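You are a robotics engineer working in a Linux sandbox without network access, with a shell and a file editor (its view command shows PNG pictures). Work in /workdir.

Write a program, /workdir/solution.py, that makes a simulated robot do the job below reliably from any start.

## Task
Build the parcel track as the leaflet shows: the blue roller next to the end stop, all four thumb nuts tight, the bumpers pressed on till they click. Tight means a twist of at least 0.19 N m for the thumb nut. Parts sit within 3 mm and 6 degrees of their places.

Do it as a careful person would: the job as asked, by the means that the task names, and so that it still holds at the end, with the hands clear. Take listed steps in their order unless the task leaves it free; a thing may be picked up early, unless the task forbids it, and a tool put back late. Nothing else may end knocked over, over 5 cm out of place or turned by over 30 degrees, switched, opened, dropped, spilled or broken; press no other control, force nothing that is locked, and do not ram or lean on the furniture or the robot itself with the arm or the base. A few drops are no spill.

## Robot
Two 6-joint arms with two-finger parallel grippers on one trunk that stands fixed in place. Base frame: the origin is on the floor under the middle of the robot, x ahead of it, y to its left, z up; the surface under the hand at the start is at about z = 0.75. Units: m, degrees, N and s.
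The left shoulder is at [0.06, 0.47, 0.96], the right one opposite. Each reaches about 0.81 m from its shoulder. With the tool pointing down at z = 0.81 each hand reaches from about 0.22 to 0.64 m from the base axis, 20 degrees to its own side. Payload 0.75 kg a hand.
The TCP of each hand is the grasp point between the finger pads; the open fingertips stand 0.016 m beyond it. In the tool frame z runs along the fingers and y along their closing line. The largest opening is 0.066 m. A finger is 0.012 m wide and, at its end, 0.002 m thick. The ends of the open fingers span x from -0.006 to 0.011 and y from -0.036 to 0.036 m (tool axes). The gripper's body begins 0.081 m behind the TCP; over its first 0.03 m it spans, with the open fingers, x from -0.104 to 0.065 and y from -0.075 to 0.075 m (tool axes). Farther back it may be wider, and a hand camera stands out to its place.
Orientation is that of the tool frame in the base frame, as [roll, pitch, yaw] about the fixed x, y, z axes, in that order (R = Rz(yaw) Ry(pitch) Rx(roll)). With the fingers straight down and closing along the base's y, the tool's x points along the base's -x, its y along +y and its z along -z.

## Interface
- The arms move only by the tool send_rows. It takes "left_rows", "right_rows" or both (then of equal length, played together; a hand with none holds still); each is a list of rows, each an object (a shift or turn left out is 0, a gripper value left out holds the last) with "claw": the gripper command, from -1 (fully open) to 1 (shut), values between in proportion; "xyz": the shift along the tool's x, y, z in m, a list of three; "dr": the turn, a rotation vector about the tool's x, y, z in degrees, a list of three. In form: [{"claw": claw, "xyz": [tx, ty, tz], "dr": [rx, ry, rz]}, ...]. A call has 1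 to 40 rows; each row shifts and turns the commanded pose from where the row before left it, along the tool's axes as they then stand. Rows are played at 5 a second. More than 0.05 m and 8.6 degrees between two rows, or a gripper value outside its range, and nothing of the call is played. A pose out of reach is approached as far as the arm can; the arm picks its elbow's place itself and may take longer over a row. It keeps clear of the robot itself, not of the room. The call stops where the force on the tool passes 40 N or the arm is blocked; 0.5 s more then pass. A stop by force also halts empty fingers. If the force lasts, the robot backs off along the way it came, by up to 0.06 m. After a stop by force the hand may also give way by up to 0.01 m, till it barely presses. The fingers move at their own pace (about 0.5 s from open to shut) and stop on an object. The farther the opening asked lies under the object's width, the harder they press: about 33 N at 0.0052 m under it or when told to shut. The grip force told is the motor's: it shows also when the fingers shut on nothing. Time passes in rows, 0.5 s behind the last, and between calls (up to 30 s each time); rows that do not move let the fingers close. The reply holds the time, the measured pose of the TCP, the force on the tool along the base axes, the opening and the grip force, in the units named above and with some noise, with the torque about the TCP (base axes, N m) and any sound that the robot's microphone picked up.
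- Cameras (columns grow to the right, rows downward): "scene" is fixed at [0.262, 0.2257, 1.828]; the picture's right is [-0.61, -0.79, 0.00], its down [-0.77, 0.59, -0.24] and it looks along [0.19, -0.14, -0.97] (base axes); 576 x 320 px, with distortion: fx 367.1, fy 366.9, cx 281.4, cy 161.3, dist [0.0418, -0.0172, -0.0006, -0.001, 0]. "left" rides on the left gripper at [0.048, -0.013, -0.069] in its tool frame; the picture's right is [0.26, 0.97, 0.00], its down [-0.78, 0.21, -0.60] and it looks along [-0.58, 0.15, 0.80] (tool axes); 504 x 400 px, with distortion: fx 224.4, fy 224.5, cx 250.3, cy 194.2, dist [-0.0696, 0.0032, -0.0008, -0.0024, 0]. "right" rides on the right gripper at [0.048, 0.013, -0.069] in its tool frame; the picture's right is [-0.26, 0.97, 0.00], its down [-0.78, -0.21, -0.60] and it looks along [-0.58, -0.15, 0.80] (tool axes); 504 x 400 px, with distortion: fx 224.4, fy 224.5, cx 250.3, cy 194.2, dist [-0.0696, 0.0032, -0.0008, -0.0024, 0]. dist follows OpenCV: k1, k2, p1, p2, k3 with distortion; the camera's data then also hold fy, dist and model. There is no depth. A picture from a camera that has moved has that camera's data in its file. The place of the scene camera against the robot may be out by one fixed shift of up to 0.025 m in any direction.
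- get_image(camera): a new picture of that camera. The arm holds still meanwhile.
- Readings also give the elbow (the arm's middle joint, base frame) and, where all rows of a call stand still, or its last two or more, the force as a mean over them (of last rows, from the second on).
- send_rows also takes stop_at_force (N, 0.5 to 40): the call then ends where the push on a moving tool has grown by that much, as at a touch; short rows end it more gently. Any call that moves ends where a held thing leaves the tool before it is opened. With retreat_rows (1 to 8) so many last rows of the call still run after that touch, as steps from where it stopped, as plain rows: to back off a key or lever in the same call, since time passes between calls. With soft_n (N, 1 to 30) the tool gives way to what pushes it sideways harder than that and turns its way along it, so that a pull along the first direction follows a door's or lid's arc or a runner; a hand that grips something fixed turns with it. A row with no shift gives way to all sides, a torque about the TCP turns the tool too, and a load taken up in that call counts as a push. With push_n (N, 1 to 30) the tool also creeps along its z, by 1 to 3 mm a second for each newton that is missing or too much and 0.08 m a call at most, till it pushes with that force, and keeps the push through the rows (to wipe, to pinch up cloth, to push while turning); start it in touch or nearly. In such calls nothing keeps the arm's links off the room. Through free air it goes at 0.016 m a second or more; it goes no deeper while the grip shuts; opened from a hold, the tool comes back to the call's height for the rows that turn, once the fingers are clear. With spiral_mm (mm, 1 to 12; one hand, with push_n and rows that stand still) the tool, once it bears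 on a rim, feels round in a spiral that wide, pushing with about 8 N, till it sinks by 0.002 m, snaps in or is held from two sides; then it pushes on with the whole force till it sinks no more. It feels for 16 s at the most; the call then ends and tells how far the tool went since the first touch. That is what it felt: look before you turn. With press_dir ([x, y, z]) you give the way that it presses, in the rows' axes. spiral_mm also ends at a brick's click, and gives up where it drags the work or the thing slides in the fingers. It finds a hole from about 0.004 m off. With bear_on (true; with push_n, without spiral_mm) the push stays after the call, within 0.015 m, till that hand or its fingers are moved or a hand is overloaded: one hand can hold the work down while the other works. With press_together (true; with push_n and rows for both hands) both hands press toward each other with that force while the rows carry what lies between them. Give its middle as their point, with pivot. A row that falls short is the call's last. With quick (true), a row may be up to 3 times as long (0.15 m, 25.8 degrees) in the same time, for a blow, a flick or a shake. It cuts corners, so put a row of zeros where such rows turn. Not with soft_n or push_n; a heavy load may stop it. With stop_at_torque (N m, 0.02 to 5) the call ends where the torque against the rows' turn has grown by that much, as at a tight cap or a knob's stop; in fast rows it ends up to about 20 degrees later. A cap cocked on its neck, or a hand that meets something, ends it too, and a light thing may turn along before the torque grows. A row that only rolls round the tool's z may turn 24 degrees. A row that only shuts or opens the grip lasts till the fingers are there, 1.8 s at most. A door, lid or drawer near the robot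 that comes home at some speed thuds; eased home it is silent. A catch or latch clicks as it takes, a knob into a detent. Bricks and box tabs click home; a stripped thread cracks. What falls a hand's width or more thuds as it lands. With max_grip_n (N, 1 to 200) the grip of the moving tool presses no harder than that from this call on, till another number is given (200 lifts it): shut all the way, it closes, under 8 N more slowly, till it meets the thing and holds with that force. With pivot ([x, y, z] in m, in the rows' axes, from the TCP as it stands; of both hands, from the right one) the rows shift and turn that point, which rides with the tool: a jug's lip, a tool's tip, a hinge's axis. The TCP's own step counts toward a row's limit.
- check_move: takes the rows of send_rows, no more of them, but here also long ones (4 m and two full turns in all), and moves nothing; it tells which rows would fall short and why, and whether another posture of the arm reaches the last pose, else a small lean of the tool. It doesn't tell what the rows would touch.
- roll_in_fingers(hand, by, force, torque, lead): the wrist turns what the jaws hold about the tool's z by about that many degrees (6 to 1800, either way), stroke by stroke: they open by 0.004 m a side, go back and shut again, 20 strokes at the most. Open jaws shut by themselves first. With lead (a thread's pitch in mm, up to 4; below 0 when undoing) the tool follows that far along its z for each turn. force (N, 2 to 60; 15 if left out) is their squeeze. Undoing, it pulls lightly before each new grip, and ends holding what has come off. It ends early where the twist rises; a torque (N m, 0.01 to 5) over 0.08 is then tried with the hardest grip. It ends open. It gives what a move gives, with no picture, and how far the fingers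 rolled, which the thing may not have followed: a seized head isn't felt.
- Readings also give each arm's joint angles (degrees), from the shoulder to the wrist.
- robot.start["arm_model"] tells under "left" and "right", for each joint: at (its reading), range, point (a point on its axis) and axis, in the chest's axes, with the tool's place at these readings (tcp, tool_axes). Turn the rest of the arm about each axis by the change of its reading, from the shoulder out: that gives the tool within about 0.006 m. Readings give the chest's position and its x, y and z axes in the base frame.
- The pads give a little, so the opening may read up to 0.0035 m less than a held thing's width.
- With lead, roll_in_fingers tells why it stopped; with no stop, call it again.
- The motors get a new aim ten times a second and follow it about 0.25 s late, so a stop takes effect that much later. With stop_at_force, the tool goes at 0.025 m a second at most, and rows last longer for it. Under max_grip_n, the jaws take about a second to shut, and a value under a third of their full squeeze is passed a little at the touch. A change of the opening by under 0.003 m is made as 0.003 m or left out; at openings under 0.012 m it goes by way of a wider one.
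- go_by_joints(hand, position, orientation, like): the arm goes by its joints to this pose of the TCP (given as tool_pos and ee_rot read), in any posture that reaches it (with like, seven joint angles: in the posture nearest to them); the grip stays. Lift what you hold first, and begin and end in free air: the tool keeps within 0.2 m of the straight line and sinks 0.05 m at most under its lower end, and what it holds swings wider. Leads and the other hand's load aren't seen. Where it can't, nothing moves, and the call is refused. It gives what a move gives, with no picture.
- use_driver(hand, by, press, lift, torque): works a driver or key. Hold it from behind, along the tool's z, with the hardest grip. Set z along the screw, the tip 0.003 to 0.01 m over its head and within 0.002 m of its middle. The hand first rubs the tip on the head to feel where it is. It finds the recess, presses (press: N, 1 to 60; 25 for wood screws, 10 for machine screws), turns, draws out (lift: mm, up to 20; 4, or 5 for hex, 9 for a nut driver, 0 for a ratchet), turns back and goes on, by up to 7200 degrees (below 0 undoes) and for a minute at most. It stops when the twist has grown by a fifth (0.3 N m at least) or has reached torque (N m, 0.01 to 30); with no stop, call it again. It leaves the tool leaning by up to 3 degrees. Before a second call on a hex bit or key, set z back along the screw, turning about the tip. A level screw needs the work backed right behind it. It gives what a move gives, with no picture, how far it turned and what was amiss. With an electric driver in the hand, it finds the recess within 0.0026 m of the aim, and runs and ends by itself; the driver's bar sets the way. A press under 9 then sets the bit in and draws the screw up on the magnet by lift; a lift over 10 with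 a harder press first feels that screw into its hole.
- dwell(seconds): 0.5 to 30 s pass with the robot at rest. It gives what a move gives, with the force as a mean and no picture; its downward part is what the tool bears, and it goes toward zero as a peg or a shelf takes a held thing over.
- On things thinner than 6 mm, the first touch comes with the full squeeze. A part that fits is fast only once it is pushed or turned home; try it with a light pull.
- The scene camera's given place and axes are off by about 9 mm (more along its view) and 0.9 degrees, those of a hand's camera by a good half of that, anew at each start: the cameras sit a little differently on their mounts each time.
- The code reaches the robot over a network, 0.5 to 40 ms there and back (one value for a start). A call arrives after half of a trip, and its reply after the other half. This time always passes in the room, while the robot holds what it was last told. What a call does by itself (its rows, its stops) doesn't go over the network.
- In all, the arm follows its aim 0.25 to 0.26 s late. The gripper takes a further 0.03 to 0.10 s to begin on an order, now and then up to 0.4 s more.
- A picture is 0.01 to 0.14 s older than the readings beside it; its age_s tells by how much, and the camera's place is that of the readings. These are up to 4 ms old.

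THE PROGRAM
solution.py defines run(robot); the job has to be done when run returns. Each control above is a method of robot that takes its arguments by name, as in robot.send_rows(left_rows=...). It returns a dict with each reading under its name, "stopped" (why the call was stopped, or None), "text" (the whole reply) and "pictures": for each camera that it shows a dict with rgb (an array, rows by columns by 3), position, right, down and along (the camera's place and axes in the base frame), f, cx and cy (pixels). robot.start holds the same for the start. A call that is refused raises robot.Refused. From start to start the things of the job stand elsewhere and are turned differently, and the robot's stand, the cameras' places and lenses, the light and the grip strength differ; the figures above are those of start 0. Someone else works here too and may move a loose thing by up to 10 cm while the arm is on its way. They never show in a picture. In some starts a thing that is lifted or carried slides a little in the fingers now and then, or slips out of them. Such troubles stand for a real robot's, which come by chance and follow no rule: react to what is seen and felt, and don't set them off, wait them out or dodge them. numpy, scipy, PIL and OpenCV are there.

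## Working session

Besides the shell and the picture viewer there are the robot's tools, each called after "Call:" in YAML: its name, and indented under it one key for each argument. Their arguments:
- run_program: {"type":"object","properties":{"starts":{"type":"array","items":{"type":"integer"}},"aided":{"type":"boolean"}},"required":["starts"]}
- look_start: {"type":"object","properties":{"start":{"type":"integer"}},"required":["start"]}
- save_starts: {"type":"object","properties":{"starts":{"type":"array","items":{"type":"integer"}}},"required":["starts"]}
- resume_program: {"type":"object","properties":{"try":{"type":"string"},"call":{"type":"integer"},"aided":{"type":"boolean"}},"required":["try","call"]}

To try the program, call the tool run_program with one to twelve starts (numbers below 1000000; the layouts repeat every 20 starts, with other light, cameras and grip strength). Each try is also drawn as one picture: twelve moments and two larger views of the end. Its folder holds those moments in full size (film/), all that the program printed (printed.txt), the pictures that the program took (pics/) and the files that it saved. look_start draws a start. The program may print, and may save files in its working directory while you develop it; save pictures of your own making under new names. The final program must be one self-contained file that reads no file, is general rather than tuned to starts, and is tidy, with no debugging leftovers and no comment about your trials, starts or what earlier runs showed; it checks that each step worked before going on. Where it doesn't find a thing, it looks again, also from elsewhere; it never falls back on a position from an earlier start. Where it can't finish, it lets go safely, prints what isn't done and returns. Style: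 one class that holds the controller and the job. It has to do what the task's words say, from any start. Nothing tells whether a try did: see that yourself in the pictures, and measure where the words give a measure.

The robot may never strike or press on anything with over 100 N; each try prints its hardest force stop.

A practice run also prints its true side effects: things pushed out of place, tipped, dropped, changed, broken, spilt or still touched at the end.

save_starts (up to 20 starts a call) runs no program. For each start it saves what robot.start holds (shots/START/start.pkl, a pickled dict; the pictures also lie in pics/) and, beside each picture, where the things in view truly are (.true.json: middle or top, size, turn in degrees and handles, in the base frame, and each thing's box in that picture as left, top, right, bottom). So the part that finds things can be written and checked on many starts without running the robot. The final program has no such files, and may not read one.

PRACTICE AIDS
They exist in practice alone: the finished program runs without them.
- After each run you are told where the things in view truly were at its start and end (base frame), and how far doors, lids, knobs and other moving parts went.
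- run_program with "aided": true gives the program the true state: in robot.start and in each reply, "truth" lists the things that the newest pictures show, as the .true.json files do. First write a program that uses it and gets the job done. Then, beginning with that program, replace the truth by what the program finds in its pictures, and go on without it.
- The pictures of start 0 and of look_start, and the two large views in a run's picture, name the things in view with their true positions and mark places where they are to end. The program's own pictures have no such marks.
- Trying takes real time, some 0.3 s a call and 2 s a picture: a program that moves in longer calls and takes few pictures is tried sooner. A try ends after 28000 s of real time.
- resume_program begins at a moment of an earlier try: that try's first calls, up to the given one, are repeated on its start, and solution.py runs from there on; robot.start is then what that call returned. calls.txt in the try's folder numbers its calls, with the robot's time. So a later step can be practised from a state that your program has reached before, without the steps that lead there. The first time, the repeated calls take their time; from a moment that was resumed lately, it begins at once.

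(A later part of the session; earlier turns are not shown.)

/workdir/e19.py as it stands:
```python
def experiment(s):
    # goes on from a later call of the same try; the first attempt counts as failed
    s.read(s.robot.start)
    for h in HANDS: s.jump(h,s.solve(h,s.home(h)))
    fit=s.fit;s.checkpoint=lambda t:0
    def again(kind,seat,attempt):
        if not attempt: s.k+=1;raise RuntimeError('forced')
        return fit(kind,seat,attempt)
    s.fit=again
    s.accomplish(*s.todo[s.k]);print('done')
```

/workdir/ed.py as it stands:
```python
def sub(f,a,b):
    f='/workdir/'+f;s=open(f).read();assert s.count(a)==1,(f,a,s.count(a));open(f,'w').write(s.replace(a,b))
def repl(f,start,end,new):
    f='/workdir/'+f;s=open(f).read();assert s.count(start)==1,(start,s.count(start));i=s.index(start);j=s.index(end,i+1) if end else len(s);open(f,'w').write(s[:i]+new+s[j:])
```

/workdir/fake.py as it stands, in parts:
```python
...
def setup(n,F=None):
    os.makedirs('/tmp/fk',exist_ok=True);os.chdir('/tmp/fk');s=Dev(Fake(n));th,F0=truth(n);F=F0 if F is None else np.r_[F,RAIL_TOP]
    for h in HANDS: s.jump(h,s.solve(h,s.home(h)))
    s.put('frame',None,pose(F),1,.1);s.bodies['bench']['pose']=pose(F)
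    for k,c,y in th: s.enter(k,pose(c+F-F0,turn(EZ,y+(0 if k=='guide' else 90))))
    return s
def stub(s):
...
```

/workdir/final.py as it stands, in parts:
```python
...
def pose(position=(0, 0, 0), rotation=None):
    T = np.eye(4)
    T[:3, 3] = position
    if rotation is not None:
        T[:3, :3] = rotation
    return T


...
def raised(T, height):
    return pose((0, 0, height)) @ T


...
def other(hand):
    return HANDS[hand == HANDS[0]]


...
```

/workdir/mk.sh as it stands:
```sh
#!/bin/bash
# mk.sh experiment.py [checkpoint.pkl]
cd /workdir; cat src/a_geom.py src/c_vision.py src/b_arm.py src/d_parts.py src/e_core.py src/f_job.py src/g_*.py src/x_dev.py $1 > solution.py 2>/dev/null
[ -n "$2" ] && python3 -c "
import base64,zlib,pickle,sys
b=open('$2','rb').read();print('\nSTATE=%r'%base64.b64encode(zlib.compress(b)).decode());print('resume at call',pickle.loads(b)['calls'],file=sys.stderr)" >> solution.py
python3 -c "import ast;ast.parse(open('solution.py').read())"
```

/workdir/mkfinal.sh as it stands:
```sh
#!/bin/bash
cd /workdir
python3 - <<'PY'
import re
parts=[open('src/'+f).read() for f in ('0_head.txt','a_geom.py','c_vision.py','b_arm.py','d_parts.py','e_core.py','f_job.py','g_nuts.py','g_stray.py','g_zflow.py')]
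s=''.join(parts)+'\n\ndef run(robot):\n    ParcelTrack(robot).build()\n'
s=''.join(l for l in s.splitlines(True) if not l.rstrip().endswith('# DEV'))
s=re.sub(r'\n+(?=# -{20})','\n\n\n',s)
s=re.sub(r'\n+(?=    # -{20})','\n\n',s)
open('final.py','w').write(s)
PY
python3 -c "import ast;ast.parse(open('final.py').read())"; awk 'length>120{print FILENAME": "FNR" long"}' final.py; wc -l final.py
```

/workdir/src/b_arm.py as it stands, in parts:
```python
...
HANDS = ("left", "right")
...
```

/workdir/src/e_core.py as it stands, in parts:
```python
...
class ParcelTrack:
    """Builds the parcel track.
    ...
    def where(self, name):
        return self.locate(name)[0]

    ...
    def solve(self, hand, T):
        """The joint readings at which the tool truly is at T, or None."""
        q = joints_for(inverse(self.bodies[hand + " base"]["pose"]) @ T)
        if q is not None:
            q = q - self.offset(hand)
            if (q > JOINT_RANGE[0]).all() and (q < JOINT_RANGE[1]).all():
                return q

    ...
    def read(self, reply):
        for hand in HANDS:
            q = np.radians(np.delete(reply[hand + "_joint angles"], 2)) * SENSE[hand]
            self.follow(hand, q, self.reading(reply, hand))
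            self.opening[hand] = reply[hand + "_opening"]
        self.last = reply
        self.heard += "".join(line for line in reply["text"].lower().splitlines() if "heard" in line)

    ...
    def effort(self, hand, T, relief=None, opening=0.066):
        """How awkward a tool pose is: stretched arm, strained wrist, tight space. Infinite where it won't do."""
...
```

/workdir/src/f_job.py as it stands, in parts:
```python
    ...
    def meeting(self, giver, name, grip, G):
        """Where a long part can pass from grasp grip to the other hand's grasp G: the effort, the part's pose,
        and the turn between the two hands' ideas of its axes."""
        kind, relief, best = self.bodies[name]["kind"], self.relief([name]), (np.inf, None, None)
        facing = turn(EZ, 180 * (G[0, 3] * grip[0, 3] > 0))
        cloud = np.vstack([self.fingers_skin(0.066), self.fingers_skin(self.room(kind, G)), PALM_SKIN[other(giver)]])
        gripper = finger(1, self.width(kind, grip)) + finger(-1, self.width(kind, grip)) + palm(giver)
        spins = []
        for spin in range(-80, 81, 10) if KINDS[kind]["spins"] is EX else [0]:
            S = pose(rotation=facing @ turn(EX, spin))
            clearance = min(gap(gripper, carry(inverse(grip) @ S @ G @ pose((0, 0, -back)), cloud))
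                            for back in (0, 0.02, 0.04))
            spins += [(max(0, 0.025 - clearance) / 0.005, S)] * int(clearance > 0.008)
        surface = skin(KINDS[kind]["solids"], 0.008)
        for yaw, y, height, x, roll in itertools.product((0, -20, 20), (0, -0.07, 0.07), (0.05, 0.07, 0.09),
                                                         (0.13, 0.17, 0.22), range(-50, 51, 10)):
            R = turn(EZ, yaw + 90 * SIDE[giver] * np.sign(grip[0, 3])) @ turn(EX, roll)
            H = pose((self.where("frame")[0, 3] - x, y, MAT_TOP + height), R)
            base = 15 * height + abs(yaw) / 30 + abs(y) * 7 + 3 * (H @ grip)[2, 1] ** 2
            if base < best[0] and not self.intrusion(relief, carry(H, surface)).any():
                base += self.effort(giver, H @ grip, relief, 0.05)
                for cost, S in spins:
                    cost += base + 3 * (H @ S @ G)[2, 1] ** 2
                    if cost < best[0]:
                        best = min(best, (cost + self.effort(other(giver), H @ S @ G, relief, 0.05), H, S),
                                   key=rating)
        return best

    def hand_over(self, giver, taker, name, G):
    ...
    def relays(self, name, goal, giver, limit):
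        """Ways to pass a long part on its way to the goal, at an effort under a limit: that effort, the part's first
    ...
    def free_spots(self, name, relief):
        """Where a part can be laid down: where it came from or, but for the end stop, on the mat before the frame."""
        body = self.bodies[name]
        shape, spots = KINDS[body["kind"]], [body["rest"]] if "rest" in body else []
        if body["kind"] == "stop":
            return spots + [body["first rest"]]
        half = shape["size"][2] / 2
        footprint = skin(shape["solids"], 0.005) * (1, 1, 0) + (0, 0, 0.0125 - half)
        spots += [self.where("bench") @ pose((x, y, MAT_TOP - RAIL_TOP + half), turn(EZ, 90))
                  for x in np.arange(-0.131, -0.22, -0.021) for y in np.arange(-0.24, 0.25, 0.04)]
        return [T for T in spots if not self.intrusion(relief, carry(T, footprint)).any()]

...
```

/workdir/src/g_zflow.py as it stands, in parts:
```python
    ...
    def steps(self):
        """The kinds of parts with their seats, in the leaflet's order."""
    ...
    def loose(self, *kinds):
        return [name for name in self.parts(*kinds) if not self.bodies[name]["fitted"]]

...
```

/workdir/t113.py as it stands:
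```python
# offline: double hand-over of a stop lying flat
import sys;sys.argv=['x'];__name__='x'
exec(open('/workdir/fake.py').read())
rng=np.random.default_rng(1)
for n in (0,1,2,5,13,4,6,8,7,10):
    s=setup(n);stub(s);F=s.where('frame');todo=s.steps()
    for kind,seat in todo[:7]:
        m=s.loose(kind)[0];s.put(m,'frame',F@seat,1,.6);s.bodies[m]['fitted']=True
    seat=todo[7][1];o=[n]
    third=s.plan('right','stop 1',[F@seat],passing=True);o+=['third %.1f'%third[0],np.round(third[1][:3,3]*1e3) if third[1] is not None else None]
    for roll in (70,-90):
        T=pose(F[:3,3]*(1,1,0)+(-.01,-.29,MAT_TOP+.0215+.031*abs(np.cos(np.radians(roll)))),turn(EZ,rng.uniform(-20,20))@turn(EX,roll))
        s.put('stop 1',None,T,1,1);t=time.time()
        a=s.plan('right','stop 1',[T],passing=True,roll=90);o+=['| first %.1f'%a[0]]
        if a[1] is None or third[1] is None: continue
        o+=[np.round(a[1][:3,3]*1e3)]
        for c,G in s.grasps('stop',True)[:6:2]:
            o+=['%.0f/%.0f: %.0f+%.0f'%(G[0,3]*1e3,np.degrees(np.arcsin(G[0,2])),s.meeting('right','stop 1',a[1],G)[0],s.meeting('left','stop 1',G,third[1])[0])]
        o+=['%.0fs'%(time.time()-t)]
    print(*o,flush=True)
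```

```bash
cd /workdir && cat > p18.py <<'EOF'
from ed import *
sub('src/f_job.py','''                base += self.effort(giver, H @ grip, relief, 0.05)
''','''                base += self.poise(giver, H @ grip, relief)
''')
sub('src/f_job.py','''                        best = min(best, (cost + self.effort(other(giver), H @ S @ G, relief, 0.05), H, S),
                                   key=rating)
        return best
''','''                        best = min(best, (cost + self.poise(other(giver), H @ S @ G, relief), H, S), key=rating)
        return best

    def poise(self, hand, T, relief):
        """The effort of a tool pose from which the hand must be able to draw back."""
        return np.inf if self.solve(hand, T @ pose((0, 0, -0.042))) is None else self.effort(hand, T, relief, 0.05)
''')
sub('src/f_job.py','''        """Where a part can be laid down: where it came from or, but for the end stop, on the mat before the frame."""
''','''        """Where a part can be laid down: where it came from, or on the mat before the frame. The end stop goes back
        to its stand if the hand on that side has it."""
''')
sub('src/f_job.py','''        if body["kind"] == "stop":
            return spots + [body["first rest"]]
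''','''        if body["kind"] == "stop" and self.held[HANDS[int(body["first rest"][1, 3] < 0)]] == name:
            return spots + [body["first rest"]]
''')
EOF
python3 p18.py && ./mk.sh e12.py && cat > t114.py <<'EOF'
# offline: does the pull-back check change the usual meetings?
import sys;sys.argv=['x',];__name__='x'
exec(open('/workdir/fake.py').read())
for n in (0,1,2,5,13,4,6,8,7,10):
    s=setup(n);stub(s);F=s.where('frame');todo=s.steps();o=[n]
    for kind,seat in (todo[5],todo[6],todo[8],todo[9]):
        m=s.loose(kind)[0];goal=F@raised(seat,.014*(kind=='guide' and seat[0,3]>0));r=[]
        for patched in (0,1):
            s.poise=(lambda h,T,rel:s.effort(h,T,rel,.05)) if not patched else (lambda h,T,rel:ParcelTrack.poise(s,h,T,rel))
            r.append(min([w[0] for g in HANDS for w in s.relays(m,goal,g,1e9)],default=np.inf))
        o.append('%s %.2f/%.2f'%(kind,*r))
    print(*o,flush=True)
EOF
(OMP_NUM_THREADS=1 timeout 300 python3 t114.py > t114.txt &  OMP_NUM_THREADS=1 timeout 300 python3 t113.py | cut -c1-130 | head -4; wait); cat t114.txt; ./mk.sh e19.py runs/050_start196/ck_07.pkl
```

```text
0 third 2.1 [-40.   0.  10.] | first 2.5 [-40.  16.   0.] -40/20: 5+inf -43/40: 5+inf -45/50: 5+4 3s | first 3.3 [-40. -17.   0.] 
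1 third 2.2 [-40.   0.  10.] | first 3.0 [-40.  17.   0.] -40/20: 5+inf -43/40: 5+inf -45/50: 5+4 3s | first 4.0 [-40. -17.   0.] 
2 third 2.1 [-40.   0.  10.] | first 2.8 [-40.  17.   0.] -40/20: 5+inf -43/40: 5+inf -45/50: 5+4 3s | first 2.7 [-40. -16.   0.] 
5 third 2.1 [-40.   0.  10.] | first 2.1 [-40.  16.   0.] -40/20: 5+inf -43/40: 5+inf -45/50: 5+4 3s | first 2.5 [-40. -16.   0.] 
0 steel inf/inf blue 2.94/2.94 guide 11.30/11.30 guide inf/inf
1 steel 2.79/2.79 blue 2.81/2.81 guide 12.40/12.40 guide inf/inf
2 steel 2.84/2.84 blue 2.83/2.83 guide 10.20/10.20 guide inf/inf
5 steel 3.30/3.30 blue 2.90/2.90 guide 11.96/11.96 guide inf/inf
13 steel 3.92/3.92 blue 3.39/3.39 guide 10.05/10.05 guide 6.62/6.62
4 steel inf/inf blue 2.92/2.92 guide 9.11/9.11 guide inf/inf
6 steel inf/inf blue 2.96/2.96 guide 9.55/9.55 guide inf/inf
8 steel 2.82/2.82 blue 2.90/2.90 guide 9.80/9.80 guide inf/inf
7 steel 2.89/2.89 blue 3.10/3.10 guide 10.63/10.63 guide inf/inf
10 steel inf/inf blue 3.11/3.11 guide 8.89/8.89 guide inf/inf
resume at call 245
```

Call:
resume_program:
  try: "049_start196"
  call: 304
  aided: true

```text
start 196: the program ran to its end; ended at 890 s after 112 calls; force stops 0; side effects: none; picture: runs/052_start196/film.png
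truly, at the start (base frame, m): steel roller middle [0.549, 0.395, 0.771], turned 0.0 degrees; steel roller middle [0.345, 0.395, 0.771], turned 0.0 degrees; steel roller middle [0.6, 0.395, 0.771], turned 0.0 degrees; steel roller middle [0.396, 0.395, 0.771], turned 0.0 degrees; steel roller middle [0.651, 0.395, 0.771], turned 0.0 degrees; steel roller middle [0.498, 0.395, 0.771], turned 0.0 degrees; brake roller middle [0.447, 0.395, 0.771], turned 0.0 degrees; end stop middle [0.5, -0.33, 0.789], turned -90.0 degrees; side guide middle [0.422, 0.05, 0.765], turned -90.0 degrees; side guide middle [0.366, 0.07, 0.765], turned -90.0 degrees; entry bumper middle [0.615, -0.2, 0.769], turned -90.0 degrees; thumb nut middle [0.53, -0.2, 0.767], turned -90.0 degrees; thumb nut middle [0.53, -0.262, 0.767], turned -90.0 degrees; entry bumper middle [0.615, -0.262, 0.769], turned -90.0 degrees; thumb nut middle [0.455, -0.2, 0.767], turned -90.0 degrees; thumb nut middle [0.455, -0.262, 0.767], turned -90.0 degrees
truly, at the end (base frame, m): steel roller middle [0.561, 0.105, 0.796], turned -90.0 degrees; steel roller middle [0.56, 0.013, 0.796], turned -90.0 degrees; steel roller middle [0.562, 0.151, 0.796], turned -90.0 degrees; steel roller middle [0.561, -0.033, 0.796], turned -90.0 degrees; steel roller middle [0.559, 0.198, 0.796], turned -90.0 degrees; steel roller middle [0.561, 0.06, 0.796], turned -90.0 degrees; brake roller middle [0.562, -0.078, 0.796], turned -90.0 degrees; end stop middle [0.561, -0.122, 0.809], turned 90.0 degrees; side guide middle [0.422, 0.05, 0.765], turned -90.0 degrees; side guide middle [0.366, 0.07, 0.765], turned -90.0 degrees; entry bumper middle [0.62, -0.172, 0.769], turned -81.0 degrees; thumb nut middle [0.533, -0.154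, 0.767], turned 44.0 degrees; thumb nut middle [0.53, -0.262, 0.767], turned -90.0 degrees; entry bumper middle [0.61, -0.277, 0.769], turned -98.0 degrees; thumb nut middle [0.455, -0.2, 0.767], turned -90.0 degrees; thumb nut middle [0.455, -0.262, 0.767], turned -92.0 degrees
done
```

```bash
cd /workdir && cp -r src src_bak15 && ./mkfinal.sh && cp final.py solution.py && cp final.py final_053.py && python3 -m pyflakes final.py 2>/dev/null; grep -n "self.log\|DEV\|print(" final.py
```

```text
2200 final.py
2188:            print(f"Stopped: {trouble}.")
2192:            print(f"The hands are not clear: {trouble}.")
2196:                print(f"Not fitted: {missing} x {shape['title']}.")
```

Call:
run_program:
  starts: [206,207,208,209,210,211,212,213,214,215,216,217]

```text
start 206: the program ran to its end; ended at 1902 s after 829 calls; force stops 0; side effects: none; picture: runs/053_start206/film.png
truly, at the start (base frame, m): steel roller middle [0.499, 0.395, 0.771], turned 0.0 degrees; steel roller middle [0.295, 0.395, 0.771], turned 0.0 degrees; steel roller middle [0.55, 0.395, 0.771], turned 0.0 degrees; steel roller middle [0.346, 0.395, 0.771], turned 0.0 degrees; steel roller middle [0.601, 0.395, 0.771], turned 0.0 degrees; steel roller middle [0.448, 0.395, 0.771], turned 0.0 degrees; brake roller middle [0.397, 0.395, 0.771], turned 0.0 degrees; end stop middle [0.45, -0.33, 0.789], turned -90.0 degrees; side guide middle [0.372, 0.05, 0.765], turned -90.0 degrees; side guide middle [0.316, 0.07, 0.765], turned -90.0 degrees; entry bumper middle [0.565, -0.2, 0.769], turned -90.0 degrees; thumb nut middle [0.48, -0.2, 0.767], turned -90.0 degrees; thumb nut middle [0.48, -0.262, 0.767], turned -90.0 degrees; entry bumper middle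 [0.565, -0.262, 0.769], turned -90.0 degrees; thumb nut middle [0.405, -0.2, 0.767], turned -90.0 degrees; thumb nut middle [0.315, -0.275, 0.767], turned -66.0 degrees
truly, at the end (base frame, m): steel roller middle [0.509, 0.106, 0.796], turned -90.0 degrees; steel roller middle [0.509, 0.014, 0.796], turned -90.0 degrees; steel roller middle [0.51, 0.152, 0.796], turned -90.0 degrees; steel roller middle [0.51, -0.031, 0.796], turned -90.0 degrees; steel roller middle [0.508, 0.198, 0.796], turned -90.0 degrees; steel roller middle [0.509, 0.06, 0.796], turned -90.0 degrees; brake roller middle [0.51, -0.077, 0.796], turned 90.0 degrees; end stop middle [0.51, -0.122, 0.809], turned -90.0 degrees; side guide middle [0.586, 0.061, 0.811], turned -90.0 degrees; side guide middle [0.433, 0.061, 0.811], turned -90.0 degrees; entry bumper middle [0.585, 0.244, 0.815], turned -59.0 degrees; thumb nut middle [0.433, -0.055, 0.827], turned -71.0 degrees; thumb nut middle [0.433, 0.175, 0.827], turned -38.0 degrees; entry bumper middle [0.433, 0.244, 0.815], turned -52.0 degrees; thumb nut middle [0.585, -0.055, 0.827], turned -1.0 degrees; thumb nut middle [0.585, 0.175, 0.827], turned -40.0 degrees

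start 207: the program ran to its end; ended at 2011 s after 923 calls; force stops 0; side effects: none; picture: runs/053_start207/film.png
truly, at the start (base frame, m): steel roller middle [0.449, 0.295, 0.771], turned 0.0 degrees; steel roller middle [0.245, 0.295, 0.771], turned 0.0 degrees; steel roller middle [0.5, 0.295, 0.771], turned 0.0 degrees; steel roller middle [0.296, 0.295, 0.771], turned 0.0 degrees; steel roller middle [0.551, 0.295, 0.771], turned 0.0 degrees; steel roller middle [0.398, 0.295, 0.771], turned 0.0 degrees; brake roller middle [0.347, 0.295, 0.771], turned 0.0 degrees; end stop middle [0.4, -0.43, 0.789], turned -90.0 degrees; side guide middle [0.322, -0.05, 0.765], turned -90.0 degrees; side guide middle [0.234, -0.07, 0.765], turned -83.0 degrees; entry bumper middle [0.515, -0.3, 0.769], turned -90.0 degrees; thumb nut middle [0.432, -0.385, 0.767], turned 170.0 degrees; entry bumper middle [0.515, -0.362, 0.769], turned -90.0 degrees; thumb nut middle [0.355, -0.3, 0.767], turned -90.0 degrees; thumb nut middle [0.321, -0.382, 0.767], turned 34.0 degrees; track kit board middle [0.4, -0.04, 0.769], turned -90.0 degrees
truly, at the end (base frame, m): steel roller middle [0.459, 0.051, 0.796], turned -90.0 degrees; steel roller middle [0.462, -0.041, 0.796], turned -90.0 degrees; steel roller middle [0.461, 0.098, 0.796], turned -90.0 degrees; steel roller middle [0.459, -0.085, 0.796], turned -90.0 degrees; steel roller middle [0.462, -0.132, 0.796], turned -90.0 degrees; steel roller middle [0.46, 0.006, 0.796], turned -90.0 degrees; brake roller middle [0.461, -0.178, 0.796], turned -90.0 degrees; end stop middle [0.46, -0.222, 0.809], turned -90.0 degrees; side guide middle [0.536, -0.039, 0.811], turned -90.0 degrees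; side guide middle [0.384, -0.04, 0.811], turned -90.0 degrees; entry bumper middle [0.536, 0.144, 0.815], turned -51.0 degrees; thumb nut middle [0.536, -0.155, 0.827], turned -124.0 degrees; thumb nut middle [0.384, 0.075, 0.827], turned -175.0 degrees; entry bumper middle [0.384, 0.144, 0.815], turned -135.0 degrees; thumb nut middle [0.384, -0.155, 0.827], turned -70.0 degrees; thumb nut middle [0.536, 0.075, 0.827], turned 161.0 degrees

start 208: the program ran to its end; ended at 1997 s after 894 calls; force stops 0; side effects: none; picture: runs/053_start208/film.png
truly, at the start (base frame, m): steel roller middle [0.499, 0.295, 0.771], turned 0.0 degrees; steel roller middle [0.295, 0.295, 0.771], turned 0.0 degrees; steel roller middle [0.55, 0.295, 0.771], turned 0.0 degrees; steel roller middle [0.346, 0.295, 0.771], turned 0.0 degrees; steel roller middle [0.601, 0.295, 0.771], turned 0.0 degrees; steel roller middle [0.448, 0.295, 0.771], turned 0.0 degrees; brake roller middle [0.397, 0.295, 0.771], turned 0.0 degrees; end stop middle [0.45, -0.43, 0.789], turned -90.0 degrees; side guide middle [0.372, -0.05, 0.765], turned -90.0 degrees; side guide middle [0.314, 0.014, 0.765], turned -88.0 degrees; entry bumper middle [0.565, -0.3, 0.769], turned -90.0 degrees; thumb nut middle [0.48, -0.3, 0.767], turned -90.0 degrees; thumb nut middle [0.484, -0.389, 0.767], turned 141.0 degrees; entry bumper middle [0.565, -0.362, 0.769], turned -90.0 degrees; thumb nut middle [0.405, -0.3, 0.767], turned -90.0 degrees; thumb nut middle [0.405, -0.362, 0.767], turned -90.0 degrees
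truly, at the end (base frame, m): steel roller middle [0.51, 0.051, 0.796], turned -90.0 degrees; steel roller middle [0.508, -0.04, 0.796], turned -90.0 degrees; steel roller middle [0.509, 0.098, 0.796], turned -91.0 degrees; steel roller middle [0.508, -0.086, 0.796], turned -90.0 degrees; steel roller middle [0.509, -0.132, 0.796], turned 90.0 degrees; steel roller middle [0.509, 0.006, 0.796], turned -90.0 degrees; brake roller middle [0.509, -0.178, 0.796], turned 90.0 degrees; end stop middle [0.507, -0.222, 0.809], turned -90.0 degrees; side guide middle [0.585, -0.04, 0.811], turned -90.0 degrees; side guide middle [0.433, -0.039, 0.811], turned -90.0 degrees; entry bumper middle [0.585, 0.144, 0.815], turned -50.0 degrees; thumb nut middle [0.432, -0.155, 0.827], turned -58.0 degrees; thumb nut middle [0.433, 0.075, 0.827], turned -114.0 degrees; entry bumper middle [0.433, 0.144, 0.815], turned -90.0 degrees; thumb nut middle [0.584, -0.155, 0.827], turned -16.0 degrees; thumb nut middle [0.585, 0.075, 0.827], turned -45.0 degrees

start 209: the program ran to its end; ended at 1953 s after 851 calls; force stops 0; side effects: none; picture: runs/053_start209/film.png
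truly, at the start (base frame, m): steel roller middle [0.499, 0.345, 0.771], turned 0.0 degrees; steel roller middle [0.295, 0.345, 0.771], turned 0.0 degrees; steel roller middle [0.55, 0.345, 0.771], turned 0.0 degrees; steel roller middle [0.346, 0.345, 0.771], turned 0.0 degrees; steel roller middle [0.601, 0.345, 0.771], turned 0.0 degrees; steel roller middle [0.448, 0.345, 0.771], turned 0.0 degrees; brake roller middle [0.397, 0.345, 0.771], turned 0.0 degrees; end stop middle [0.45, -0.38, 0.789], turned -90.0 degrees; side guide middle [0.372, 0.0, 0.765], turned -90.0 degrees; side guide middle [0.316, 0.02, 0.765], turned -90.0 degrees; entry bumper middle [0.565, -0.25, 0.769], turned -90.0 degrees; thumb nut middle [0.48, -0.25, 0.767], turned -90.0 degrees; thumb nut middle [0.48, -0.312, 0.767], turned -90.0 degrees; entry bumper middle [0.557, -0.319, 0.769], turned -178.0 degrees; thumb nut middle [0.405, -0.25, 0.767], turned -90.0 degrees; thumb nut middle [0.319, -0.36, 0.767], turned 166.0 degrees
truly, at the end (base frame, m): steel roller middle [0.511, 0.056, 0.796], turned -90.0 degrees; steel roller middle [0.511, -0.036, 0.796], turned -90.0 degrees; steel roller middle [0.51, 0.102, 0.796], turned -90.0 degrees; steel roller middle [0.511, -0.082, 0.796], turned -90.0 degrees; steel roller middle [0.509, 0.149, 0.796], turned -90.0 degrees; steel roller middle [0.511, 0.011, 0.796], turned -90.0 degrees; brake roller middle [0.511, -0.128, 0.796], turned 90.0 degrees; end stop middle [0.511, -0.172, 0.809], turned -90.0 degrees; side guide middle [0.585, 0.01, 0.811], turned -90.0 degrees; side guide middle [0.433, 0.01, 0.811], turned -90.0 degrees; entry bumper middle [0.434, 0.194, 0.815], turned -23.0 degrees; thumb nut middle [0.434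, -0.105, 0.827], turned -80.0 degrees; thumb nut middle [0.586, 0.125, 0.827], turned 10.0 degrees; entry bumper middle [0.586, 0.194, 0.815], turned -120.0 degrees; thumb nut middle [0.586, -0.105, 0.827], turned -155.0 degrees; thumb nut middle [0.434, 0.125, 0.827], turned -103.0 degrees

start 210: the program ran to its end; ended at 1833 s after 792 calls; force stops 0; side effects: none; picture: runs/053_start210/film.png
truly, at the start (base frame, m): steel roller middle [0.449, 0.395, 0.771], turned 0.0 degrees; steel roller middle [0.245, 0.395, 0.771], turned 0.0 degrees; steel roller middle [0.5, 0.395, 0.771], turned 0.0 degrees; steel roller middle [0.296, 0.395, 0.771], turned 0.0 degrees; steel roller middle [0.551, 0.395, 0.771], turned 0.0 degrees; steel roller middle [0.398, 0.395, 0.771], turned 0.0 degrees; brake roller middle [0.347, 0.395, 0.771], turned 0.0 degrees; end stop middle [0.4, -0.33, 0.789], turned -90.0 degrees; side guide middle [0.322, 0.05, 0.765], turned -90.0 degrees; side guide middle [0.247, 0.03, 0.765], turned -88.0 degrees; entry bumper middle [0.515, -0.2, 0.769], turned -90.0 degrees; thumb nut middle [0.43, -0.2, 0.767], turned -90.0 degrees; thumb nut middle [0.43, -0.262, 0.767], turned -90.0 degrees; entry bumper middle [0.518, -0.31, 0.769], turned 176.0 degrees; thumb nut middle [0.355, -0.2, 0.767], turned -90.0 degrees; thumb nut middle [0.272, -0.288, 0.767], turned 25.0 degrees
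truly, at the end (base frame, m): steel roller middle [0.459, 0.107, 0.796], turned -90.0 degrees; steel roller middle [0.459, 0.015, 0.796], turned -90.0 degrees; steel roller middle [0.459, 0.153, 0.796], turned -90.0 degrees; steel roller middle [0.46, -0.032, 0.796], turned -90.0 degrees; steel roller middle [0.459, 0.199, 0.796], turned -90.0 degrees; steel roller middle [0.459, 0.06, 0.796], turned -90.0 degrees; brake roller middle [0.46, -0.078, 0.796], turned -90.0 degrees; end stop middle [0.46, -0.122, 0.809], turned -90.0 degrees; side guide middle [0.535, 0.06, 0.811], turned -90.0 degrees; side guide middle [0.384, 0.06, 0.811], turned -90.0 degrees; entry bumper middle [0.536, 0.244, 0.815], turned -59.0 degrees; thumb nut middle [0.384, -0.055, 0.827], turned -59.0 degrees; thumb nut middle [0.536, 0.175, 0.827], turned -7.0 degrees; entry bumper middle [0.384, 0.244, 0.815], turned -149.0 degrees; thumb nut middle [0.536, -0.055, 0.827], turned -50.0 degrees; thumb nut middle [0.384, 0.175, 0.827], turned 48.0 degrees

start 211: the program ran to its end; ended at 2473 s after 1165 calls; force stops 0; side effects: none; picture: runs/053_start211/film.png
truly, at the start (base frame, m): steel roller middle [0.599, 0.295, 0.771], turned 0.0 degrees; steel roller middle [0.395, 0.295, 0.771], turned 0.0 degrees; steel roller middle [0.65, 0.295, 0.771], turned 0.0 degrees; steel roller middle [0.446, 0.295, 0.771], turned 0.0 degrees; steel roller middle [0.701, 0.295, 0.771], turned 0.0 degrees; steel roller middle [0.548, 0.295, 0.771], turned 0.0 degrees; brake roller middle [0.497, 0.295, 0.771], turned 0.0 degrees; end stop middle [0.55, -0.43, 0.789], turned -90.0 degrees; side guide middle [0.472, -0.05, 0.765], turned -90.0 degrees; side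 guide middle [0.388, -0.034, 0.765], turned -98.0 degrees; entry bumper middle [0.665, -0.3, 0.769], turned -90.0 degrees; thumb nut middle [0.58, -0.3, 0.767], turned -90.0 degrees; thumb nut middle [0.58, -0.362, 0.767], turned -90.0 degrees; entry bumper middle [0.665, -0.362, 0.769], turned -90.0 degrees; thumb nut middle [0.505, -0.3, 0.767], turned -90.0 degrees; thumb nut middle [0.401, -0.332, 0.767], turned -12.0 degrees
truly, at the end (base frame, m): steel roller middle [0.611, -0.04, 0.796], turned -90.0 degrees; steel roller middle [0.609, 0.053, 0.796], turned -90.0 degrees; steel roller middle [0.611, -0.086, 0.796], turned 90.0 degrees; steel roller middle [0.609, 0.006, 0.796], turned -90.0 degrees; steel roller middle [0.611, -0.131, 0.796], turned 90.0 degrees; steel roller middle [0.61, 0.098, 0.796], turned -90.0 degrees; brake roller middle [0.611, -0.177, 0.796], turned 90.0 degrees; end stop middle [0.611, -0.222, 0.809], turned -90.0 degrees; side guide middle [0.686, -0.04, 0.811], turned -90.0 degrees; side guide middle [0.535, -0.039, 0.811], turned -90.0 degrees; entry bumper middle [0.685, 0.144, 0.815], turned -115.0 degrees; thumb nut middle [0.534, -0.155, 0.827], turned -62.0 degrees; thumb nut middle [0.533, 0.075, 0.827], turned -16.0 degrees; entry bumper middle [0.533, 0.144, 0.815], turned -53.0 degrees; thumb nut middle [0.686, -0.155, 0.827], turned -175.0 degrees; thumb nut middle [0.685, 0.075, 0.827], turned 14.0 degrees

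start 212: the program ran to its end; ended at 1968 s after 825 calls; force stops 0; side effects: none; picture: runs/053_start212/film.png
truly, at the start (base frame, m): steel roller middle [0.449, 0.295, 0.771], turned 0.0 degrees; steel roller middle [0.245, 0.295, 0.771], turned 0.0 degrees; steel roller middle [0.5, 0.295, 0.771], turned 0.0 degrees; steel roller middle [0.296, 0.295, 0.771], turned 0.0 degrees; steel roller middle [0.551, 0.295, 0.771], turned 0.0 degrees; steel roller middle [0.398, 0.295, 0.771], turned 0.0 degrees; brake roller middle [0.347, 0.295, 0.771], turned 0.0 degrees; end stop middle [0.4, -0.43, 0.789], turned -90.0 degrees; side guide middle [0.322, -0.05, 0.765], turned -90.0 degrees; side guide middle [0.236, -0.093, 0.765], turned -84.0 degrees; entry bumper middle [0.515, -0.3, 0.769], turned -90.0 degrees; thumb nut middle [0.43, -0.3, 0.767], turned -90.0 degrees; thumb nut middle [0.433, -0.371, 0.767], turned 6.0 degrees; entry bumper middle [0.515, -0.362, 0.769], turned -90.0 degrees; thumb nut middle [0.355, -0.3, 0.767], turned -90.0 degrees; thumb nut middle [0.269, -0.405, 0.767], turned 175.0 degrees
truly, at the end (base frame, m): steel roller middle [0.46, 0.005, 0.796], turned -90.0 degrees; steel roller middle [0.46, -0.086, 0.796], turned -90.0 degrees; steel roller middle [0.46, 0.052, 0.796], turned -90.0 degrees; steel roller middle [0.46, -0.132, 0.796], turned -90.0 degrees; steel roller middle [0.459, 0.098, 0.796], turned -90.0 degrees; steel roller middle [0.459, -0.04, 0.796], turned -90.0 degrees; brake roller middle [0.46, -0.178, 0.796], turned -90.0 degrees; end stop middle [0.46, -0.222, 0.809], turned -90.0 degrees; side guide middle [0.536, -0.041, 0.811], turned -90.0 degrees; side guide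 middle [0.384, -0.04, 0.811], turned -90.0 degrees; entry bumper middle [0.536, 0.144, 0.815], turned -79.0 degrees; thumb nut middle [0.383, -0.155, 0.827], turned -59.0 degrees; thumb nut middle [0.536, 0.075, 0.827], turned 107.0 degrees; entry bumper middle [0.384, 0.144, 0.815], turned -10.0 degrees; thumb nut middle [0.535, -0.155, 0.827], turned 14.0 degrees; thumb nut middle [0.384, 0.075, 0.827], turned -105.0 degrees

start 213: the program ran to its end; ended at 2351 s after 1158 calls; force stops 0; side effects: none; picture: runs/053_start213/film.png
truly, at the start (base frame, m): steel roller middle [0.599, 0.395, 0.771], turned 0.0 degrees; steel roller middle [0.395, 0.395, 0.771], turned 0.0 degrees; steel roller middle [0.65, 0.395, 0.771], turned 0.0 degrees; steel roller middle [0.446, 0.395, 0.771], turned 0.0 degrees; steel roller middle [0.701, 0.395, 0.771], turned 0.0 degrees; steel roller middle [0.548, 0.395, 0.771], turned 0.0 degrees; brake roller middle [0.497, 0.395, 0.771], turned 0.0 degrees; end stop middle [0.55, -0.33, 0.789], turned -90.0 degrees; side guide middle [0.472, 0.05, 0.765], turned -90.0 degrees; side guide middle [0.388, 0.122, 0.765], turned 96.0 degrees; entry bumper middle [0.665, -0.2, 0.769], turned -90.0 degrees; thumb nut middle [0.58, -0.2, 0.767], turned -90.0 degrees; thumb nut middle [0.58, -0.262, 0.767], turned -90.0 degrees; entry bumper middle [0.665, -0.262, 0.769], turned -90.0 degrees; thumb nut middle [0.505, -0.2, 0.767], turned -90.0 degrees; thumb nut middle [0.412, -0.281, 0.767], turned 45.0 degrees
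truly, at the end (base frame, m): steel roller middle [0.61, 0.152, 0.796], turned -90.0 degrees; steel roller middle [0.609, 0.06, 0.796], turned -90.0 degrees; steel roller middle [0.61, 0.197, 0.796], turned -90.0 degrees; steel roller middle [0.61, 0.014, 0.796], turned -90.0 degrees; steel roller middle [0.612, -0.032, 0.796], turned -90.0 degrees; steel roller middle [0.61, 0.106, 0.796], turned -90.0 degrees; brake roller middle [0.61, -0.078, 0.796], turned -90.0 degrees; end stop middle [0.611, -0.122, 0.809], turned -90.0 degrees; side guide middle [0.687, 0.061, 0.811], turned -90.0 degrees; side guide middle [0.534, 0.059, 0.811], turned 90.0 degrees; entry bumper middle [0.685, 0.244, 0.815], turned -110.0 degrees; thumb nut middle [0.534, -0.055, 0.827], turned -92.0 degrees; thumb nut middle [0.686, 0.175, 0.827], turned -122.0 degrees; entry bumper middle [0.533, 0.244, 0.815], turned -61.0 degrees; thumb nut middle [0.686, -0.055, 0.827], turned 159.0 degrees; thumb nut middle [0.534, 0.175, 0.827], turned 69.0 degrees

start 214: the program ran to its end; ended at 1884 s after 820 calls; force stops 0; side effects: none; picture: runs/053_start214/film.png
truly, at the start (base frame, m): steel roller middle [0.499, 0.395, 0.771], turned 0.0 degrees; steel roller middle [0.295, 0.395, 0.771], turned 0.0 degrees; steel roller middle [0.55, 0.395, 0.771], turned 0.0 degrees; steel roller middle [0.346, 0.395, 0.771], turned 0.0 degrees; steel roller middle [0.601, 0.395, 0.771], turned 0.0 degrees; steel roller middle [0.448, 0.395, 0.771], turned 0.0 degrees; brake roller middle [0.397, 0.395, 0.771], turned 0.0 degrees; end stop middle [0.45, -0.33, 0.789], turned -90.0 degrees; side guide middle [0.372, 0.05, 0.765], turned -90.0 degrees; side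 guide middle [0.316, 0.07, 0.765], turned -90.0 degrees; entry bumper middle [0.565, -0.2, 0.769], turned -90.0 degrees; thumb nut middle [0.48, -0.2, 0.767], turned -90.0 degrees; thumb nut middle [0.477, -0.28, 0.767], turned 77.0 degrees; entry bumper middle [0.565, -0.262, 0.769], turned -90.0 degrees; thumb nut middle [0.405, -0.2, 0.767], turned -90.0 degrees; thumb nut middle [0.306, -0.274, 0.767], turned -23.0 degrees
truly, at the end (base frame, m): steel roller middle [0.509, 0.106, 0.796], turned -90.0 degrees; steel roller middle [0.51, 0.013, 0.796], turned -90.0 degrees; steel roller middle [0.509, 0.152, 0.796], turned -90.0 degrees; steel roller middle [0.51, -0.032, 0.796], turned -90.0 degrees; steel roller middle [0.508, 0.197, 0.796], turned -90.0 degrees; steel roller middle [0.508, 0.06, 0.796], turned -90.0 degrees; brake roller middle [0.51, -0.078, 0.796], turned -90.0 degrees; end stop middle [0.509, -0.122, 0.809], turned -90.0 degrees; side guide middle [0.585, 0.06, 0.811], turned -90.0 degrees; side guide middle [0.434, 0.059, 0.811], turned -90.0 degrees; entry bumper middle [0.586, 0.243, 0.815], turned -70.0 degrees; thumb nut middle [0.433, -0.055, 0.827], turned -75.0 degrees; thumb nut middle [0.434, 0.175, 0.827], turned 175.0 degrees; entry bumper middle [0.434, 0.244, 0.815], turned -59.0 degrees; thumb nut middle [0.585, -0.056, 0.827], turned -151.0 degrees; thumb nut middle [0.586, 0.174, 0.827], turned 48.0 degrees

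start 215: the program ran to its end; ended at 2463 s after 1196 calls; force stops 0; side effects: none; picture: runs/053_start215/film.png
truly, at the start (base frame, m): steel roller middle [0.599, 0.395, 0.771], turned 0.0 degrees; steel roller middle [0.395, 0.395, 0.771], turned 0.0 degrees; steel roller middle [0.65, 0.395, 0.771], turned 0.0 degrees; steel roller middle [0.446, 0.395, 0.771], turned 0.0 degrees; steel roller middle [0.701, 0.395, 0.771], turned 0.0 degrees; steel roller middle [0.548, 0.395, 0.771], turned 0.0 degrees; brake roller middle [0.497, 0.395, 0.771], turned 0.0 degrees; end stop middle [0.55, -0.33, 0.789], turned -90.0 degrees; side guide middle [0.472, 0.05, 0.765], turned -90.0 degrees; side guide middle [0.388, -0.057, 0.765], turned 96.0 degrees; entry bumper middle [0.665, -0.2, 0.769], turned -90.0 degrees; thumb nut middle [0.58, -0.2, 0.767], turned -90.0 degrees; thumb nut middle [0.58, -0.262, 0.767], turned -90.0 degrees; entry bumper middle [0.665, -0.262, 0.769], turned -90.0 degrees; thumb nut middle [0.505, -0.2, 0.767], turned -90.0 degrees; thumb nut middle [0.47, -0.277, 0.767], turned -32.0 degrees
truly, at the end (base frame, m): steel roller middle [0.607, 0.151, 0.796], turned -91.0 degrees; steel roller middle [0.606, 0.059, 0.796], turned -91.0 degrees; steel roller middle [0.609, 0.197, 0.796], turned -91.0 degrees; steel roller middle [0.606, 0.014, 0.796], turned -90.0 degrees; steel roller middle [0.608, -0.033, 0.796], turned -90.0 degrees; steel roller middle [0.608, 0.105, 0.796], turned -90.0 degrees; brake roller middle [0.608, -0.078, 0.796], turned -90.0 degrees; end stop middle [0.606, -0.123, 0.809], turned -90.0 degrees; side guide middle [0.684, 0.059, 0.811], turned -90.0 degrees; side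 guide middle [0.531, 0.06, 0.811], turned 90.0 degrees; entry bumper middle [0.684, 0.242, 0.815], turned -112.0 degrees; thumb nut middle [0.53, -0.056, 0.827], turned -123.0 degrees; thumb nut middle [0.532, 0.174, 0.827], turned -143.0 degrees; entry bumper middle [0.532, 0.243, 0.815], turned -69.0 degrees; thumb nut middle [0.682, -0.057, 0.827], turned -27.0 degrees; thumb nut middle [0.684, 0.173, 0.827], turned 66.0 degrees
truly, parts that move: left drawer of the table slides from 0 (shut) to 310 (open) mm: 0 at the start, 0 to 0 on the way, 0 at the end

start 216: the program ran to its end; ended at 2056 s after 926 calls; force stops 1, the hardest at 40 N; side effects: none; picture: runs/053_start216/film.png
truly, at the start (base frame, m): steel roller middle [0.549, 0.395, 0.771], turned 0.0 degrees; steel roller middle [0.345, 0.395, 0.771], turned 0.0 degrees; steel roller middle [0.6, 0.395, 0.771], turned 0.0 degrees; steel roller middle [0.396, 0.395, 0.771], turned 0.0 degrees; steel roller middle [0.651, 0.395, 0.771], turned 0.0 degrees; steel roller middle [0.498, 0.395, 0.771], turned 0.0 degrees; brake roller middle [0.447, 0.395, 0.771], turned 0.0 degrees; end stop middle [0.5, -0.33, 0.789], turned -90.0 degrees; side guide middle [0.422, 0.05, 0.765], turned -90.0 degrees; side guide middle [0.366, 0.07, 0.765], turned -90.0 degrees; entry bumper middle [0.615, -0.2, 0.769], turned -90.0 degrees; thumb nut middle [0.53, -0.2, 0.767], turned -90.0 degrees; thumb nut middle [0.53, -0.262, 0.767], turned -90.0 degrees; entry bumper middle [0.615, -0.262, 0.769], turned -90.0 degrees; thumb nut middle [0.455, -0.2, 0.767], turned -90.0 degrees; thumb nut middle [0.455, -0.262, 0.767], turned -90.0 degrees
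truly, at the end (base frame, m): steel roller middle [0.559, 0.106, 0.796], turned -90.0 degrees; steel roller middle [0.559, 0.014, 0.796], turned -90.0 degrees; steel roller middle [0.56, 0.152, 0.796], turned -90.0 degrees; steel roller middle [0.561, -0.032, 0.796], turned -90.0 degrees; steel roller middle [0.559, 0.198, 0.796], turned -90.0 degrees; steel roller middle [0.559, 0.061, 0.796], turned -90.0 degrees; brake roller middle [0.559, -0.078, 0.796], turned -90.0 degrees; end stop middle [0.561, -0.121, 0.809], turned -90.0 degrees; side guide middle [0.636, 0.061, 0.811], turned -90.0 degrees; side guide middle [0.483, 0.061, 0.811], turned -90.0 degrees; entry bumper middle [0.635, 0.244, 0.815], turned -88.0 degrees; thumb nut middle [0.484, -0.055, 0.827], turned -73.0 degrees; thumb nut middle [0.483, 0.175, 0.827], turned -79.0 degrees; entry bumper middle [0.483, 0.244, 0.815], turned -29.0 degrees; thumb nut middle [0.636, -0.055, 0.827], turned -21.0 degrees; thumb nut middle [0.635, 0.175, 0.827], turned -29.0 degrees
truly, parts that move: left drawer of the table slides from 0 (shut) to 310 (open) mm: 0 at the start, 0 to 0 on the way, 0 at the end

start 217: the program ran to its end; ended at 2118 s after 905 calls; force stops 0; side effects: none; picture: runs/053_start217/film.png
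truly, at the start (base frame, m): steel roller middle [0.499, 0.395, 0.771], turned 0.0 degrees; steel roller middle [0.295, 0.395, 0.771], turned 0.0 degrees; steel roller middle [0.55, 0.395, 0.771], turned 0.0 degrees; steel roller middle [0.346, 0.395, 0.771], turned 0.0 degrees; steel roller middle [0.601, 0.395, 0.771], turned 0.0 degrees; steel roller middle [0.448, 0.395, 0.771], turned 0.0 degrees; brake roller middle [0.397, 0.395, 0.771], turned 0.0 degrees; end stop middle [0.45, -0.33, 0.789], turned -90.0 degrees; side guide middle [0.372, 0.05, 0.765], turned -90.0 degrees; side guide middle [0.316, 0.07, 0.765], turned -90.0 degrees; entry bumper middle [0.565, -0.2, 0.769], turned -90.0 degrees; thumb nut middle [0.48, -0.2, 0.767], turned -90.0 degrees; thumb nut middle [0.48, -0.262, 0.767], turned -90.0 degrees; entry bumper middle [0.565, -0.262, 0.769], turned -90.0 degrees; thumb nut middle [0.405, -0.2, 0.767], turned -90.0 degrees; thumb nut middle [0.394, -0.288, 0.767], turned 155.0 degrees
truly, at the end (base frame, m): steel roller middle [0.51, 0.106, 0.796], turned -90.0 degrees; steel roller middle [0.51, 0.014, 0.796], turned -91.0 degrees; steel roller middle [0.508, 0.152, 0.796], turned -90.0 degrees; steel roller middle [0.51, -0.032, 0.796], turned -90.0 degrees; steel roller middle [0.509, 0.198, 0.796], turned -91.0 degrees; steel roller middle [0.51, 0.06, 0.796], turned -91.0 degrees; brake roller middle [0.509, -0.077, 0.796], turned 90.0 degrees; end stop middle [0.509, -0.122, 0.809], turned -90.0 degrees; side guide middle [0.585, 0.06, 0.811], turned -90.0 degrees; side guide middle [0.433, 0.061, 0.811], turned -90.0 degrees; entry bumper middle [0.586, 0.244, 0.815], turned -68.0 degrees; thumb nut middle [0.434, 0.176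, 0.827], turned -54.0 degrees; thumb nut middle [0.432, -0.054, 0.827], turned -101.0 degrees; entry bumper middle [0.434, 0.245, 0.815], turned -78.0 degrees; thumb nut middle [0.584, -0.055, 0.827], turned -27.0 degrees; thumb nut middle [0.586, 0.175, 0.827], turned -78.0 degrees
```

```bash
cd /workdir && cmp solution.py final_053.py && echo "solution.py = the file that ran" && for d in runs/053_start*; do cmp -s $d/solution.py solution.py || echo "DIFF $d"; echo "$d printed: $(wc -c < $d/printed.txt) bytes"; done; ls runs/053_start216; head -12 runs/053_start216/calls.txt | cut -c1-260; echo ...; for d in runs/053_start*; do echo "== $d"; grep -iE "heard|stop|thud|snap|click|crack|left the|slip" $d/calls.txt | cut -c1-220 | head -12; done
```

```text
solution.py = the file that ran
runs/053_start206 printed: 0 bytes
runs/053_start207 printed: 0 bytes
runs/053_start208 printed: 0 bytes
runs/053_start209 printed: 0 bytes
runs/053_start210 printed: 0 bytes
runs/053_start211 printed: 0 bytes
runs/053_start212 printed: 0 bytes
runs/053_start213 printed: 0 bytes
runs/053_start214 printed: 0 bytes
runs/053_start215 printed: 0 bytes
runs/053_start216 printed: 0 bytes
runs/053_start217 printed: 0 bytes
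calls.txt
film
film.png
pics
printed.txt
solution.py
1 2.2 s go_by_joints
2 4.4 s go_by_joints
3 5.6 s send_rows
4 5.6 s get_image
5 7.2 s send_rows
6 7.2 s get_image
7 8.7 s send_rows
8 9.8 s send_rows
9 9.8 s get_image
10 11.4 s send_rows
11 11.5 s get_image
12 12.9 s send_rows
...
== runs/053_start206
== runs/053_start207
== runs/053_start208
== runs/053_start209
== runs/053_start210
== runs/053_start211
== runs/053_start212
== runs/053_start213
== runs/053_start214
== runs/053_start215
== runs/053_start216
== runs/053_start217
```

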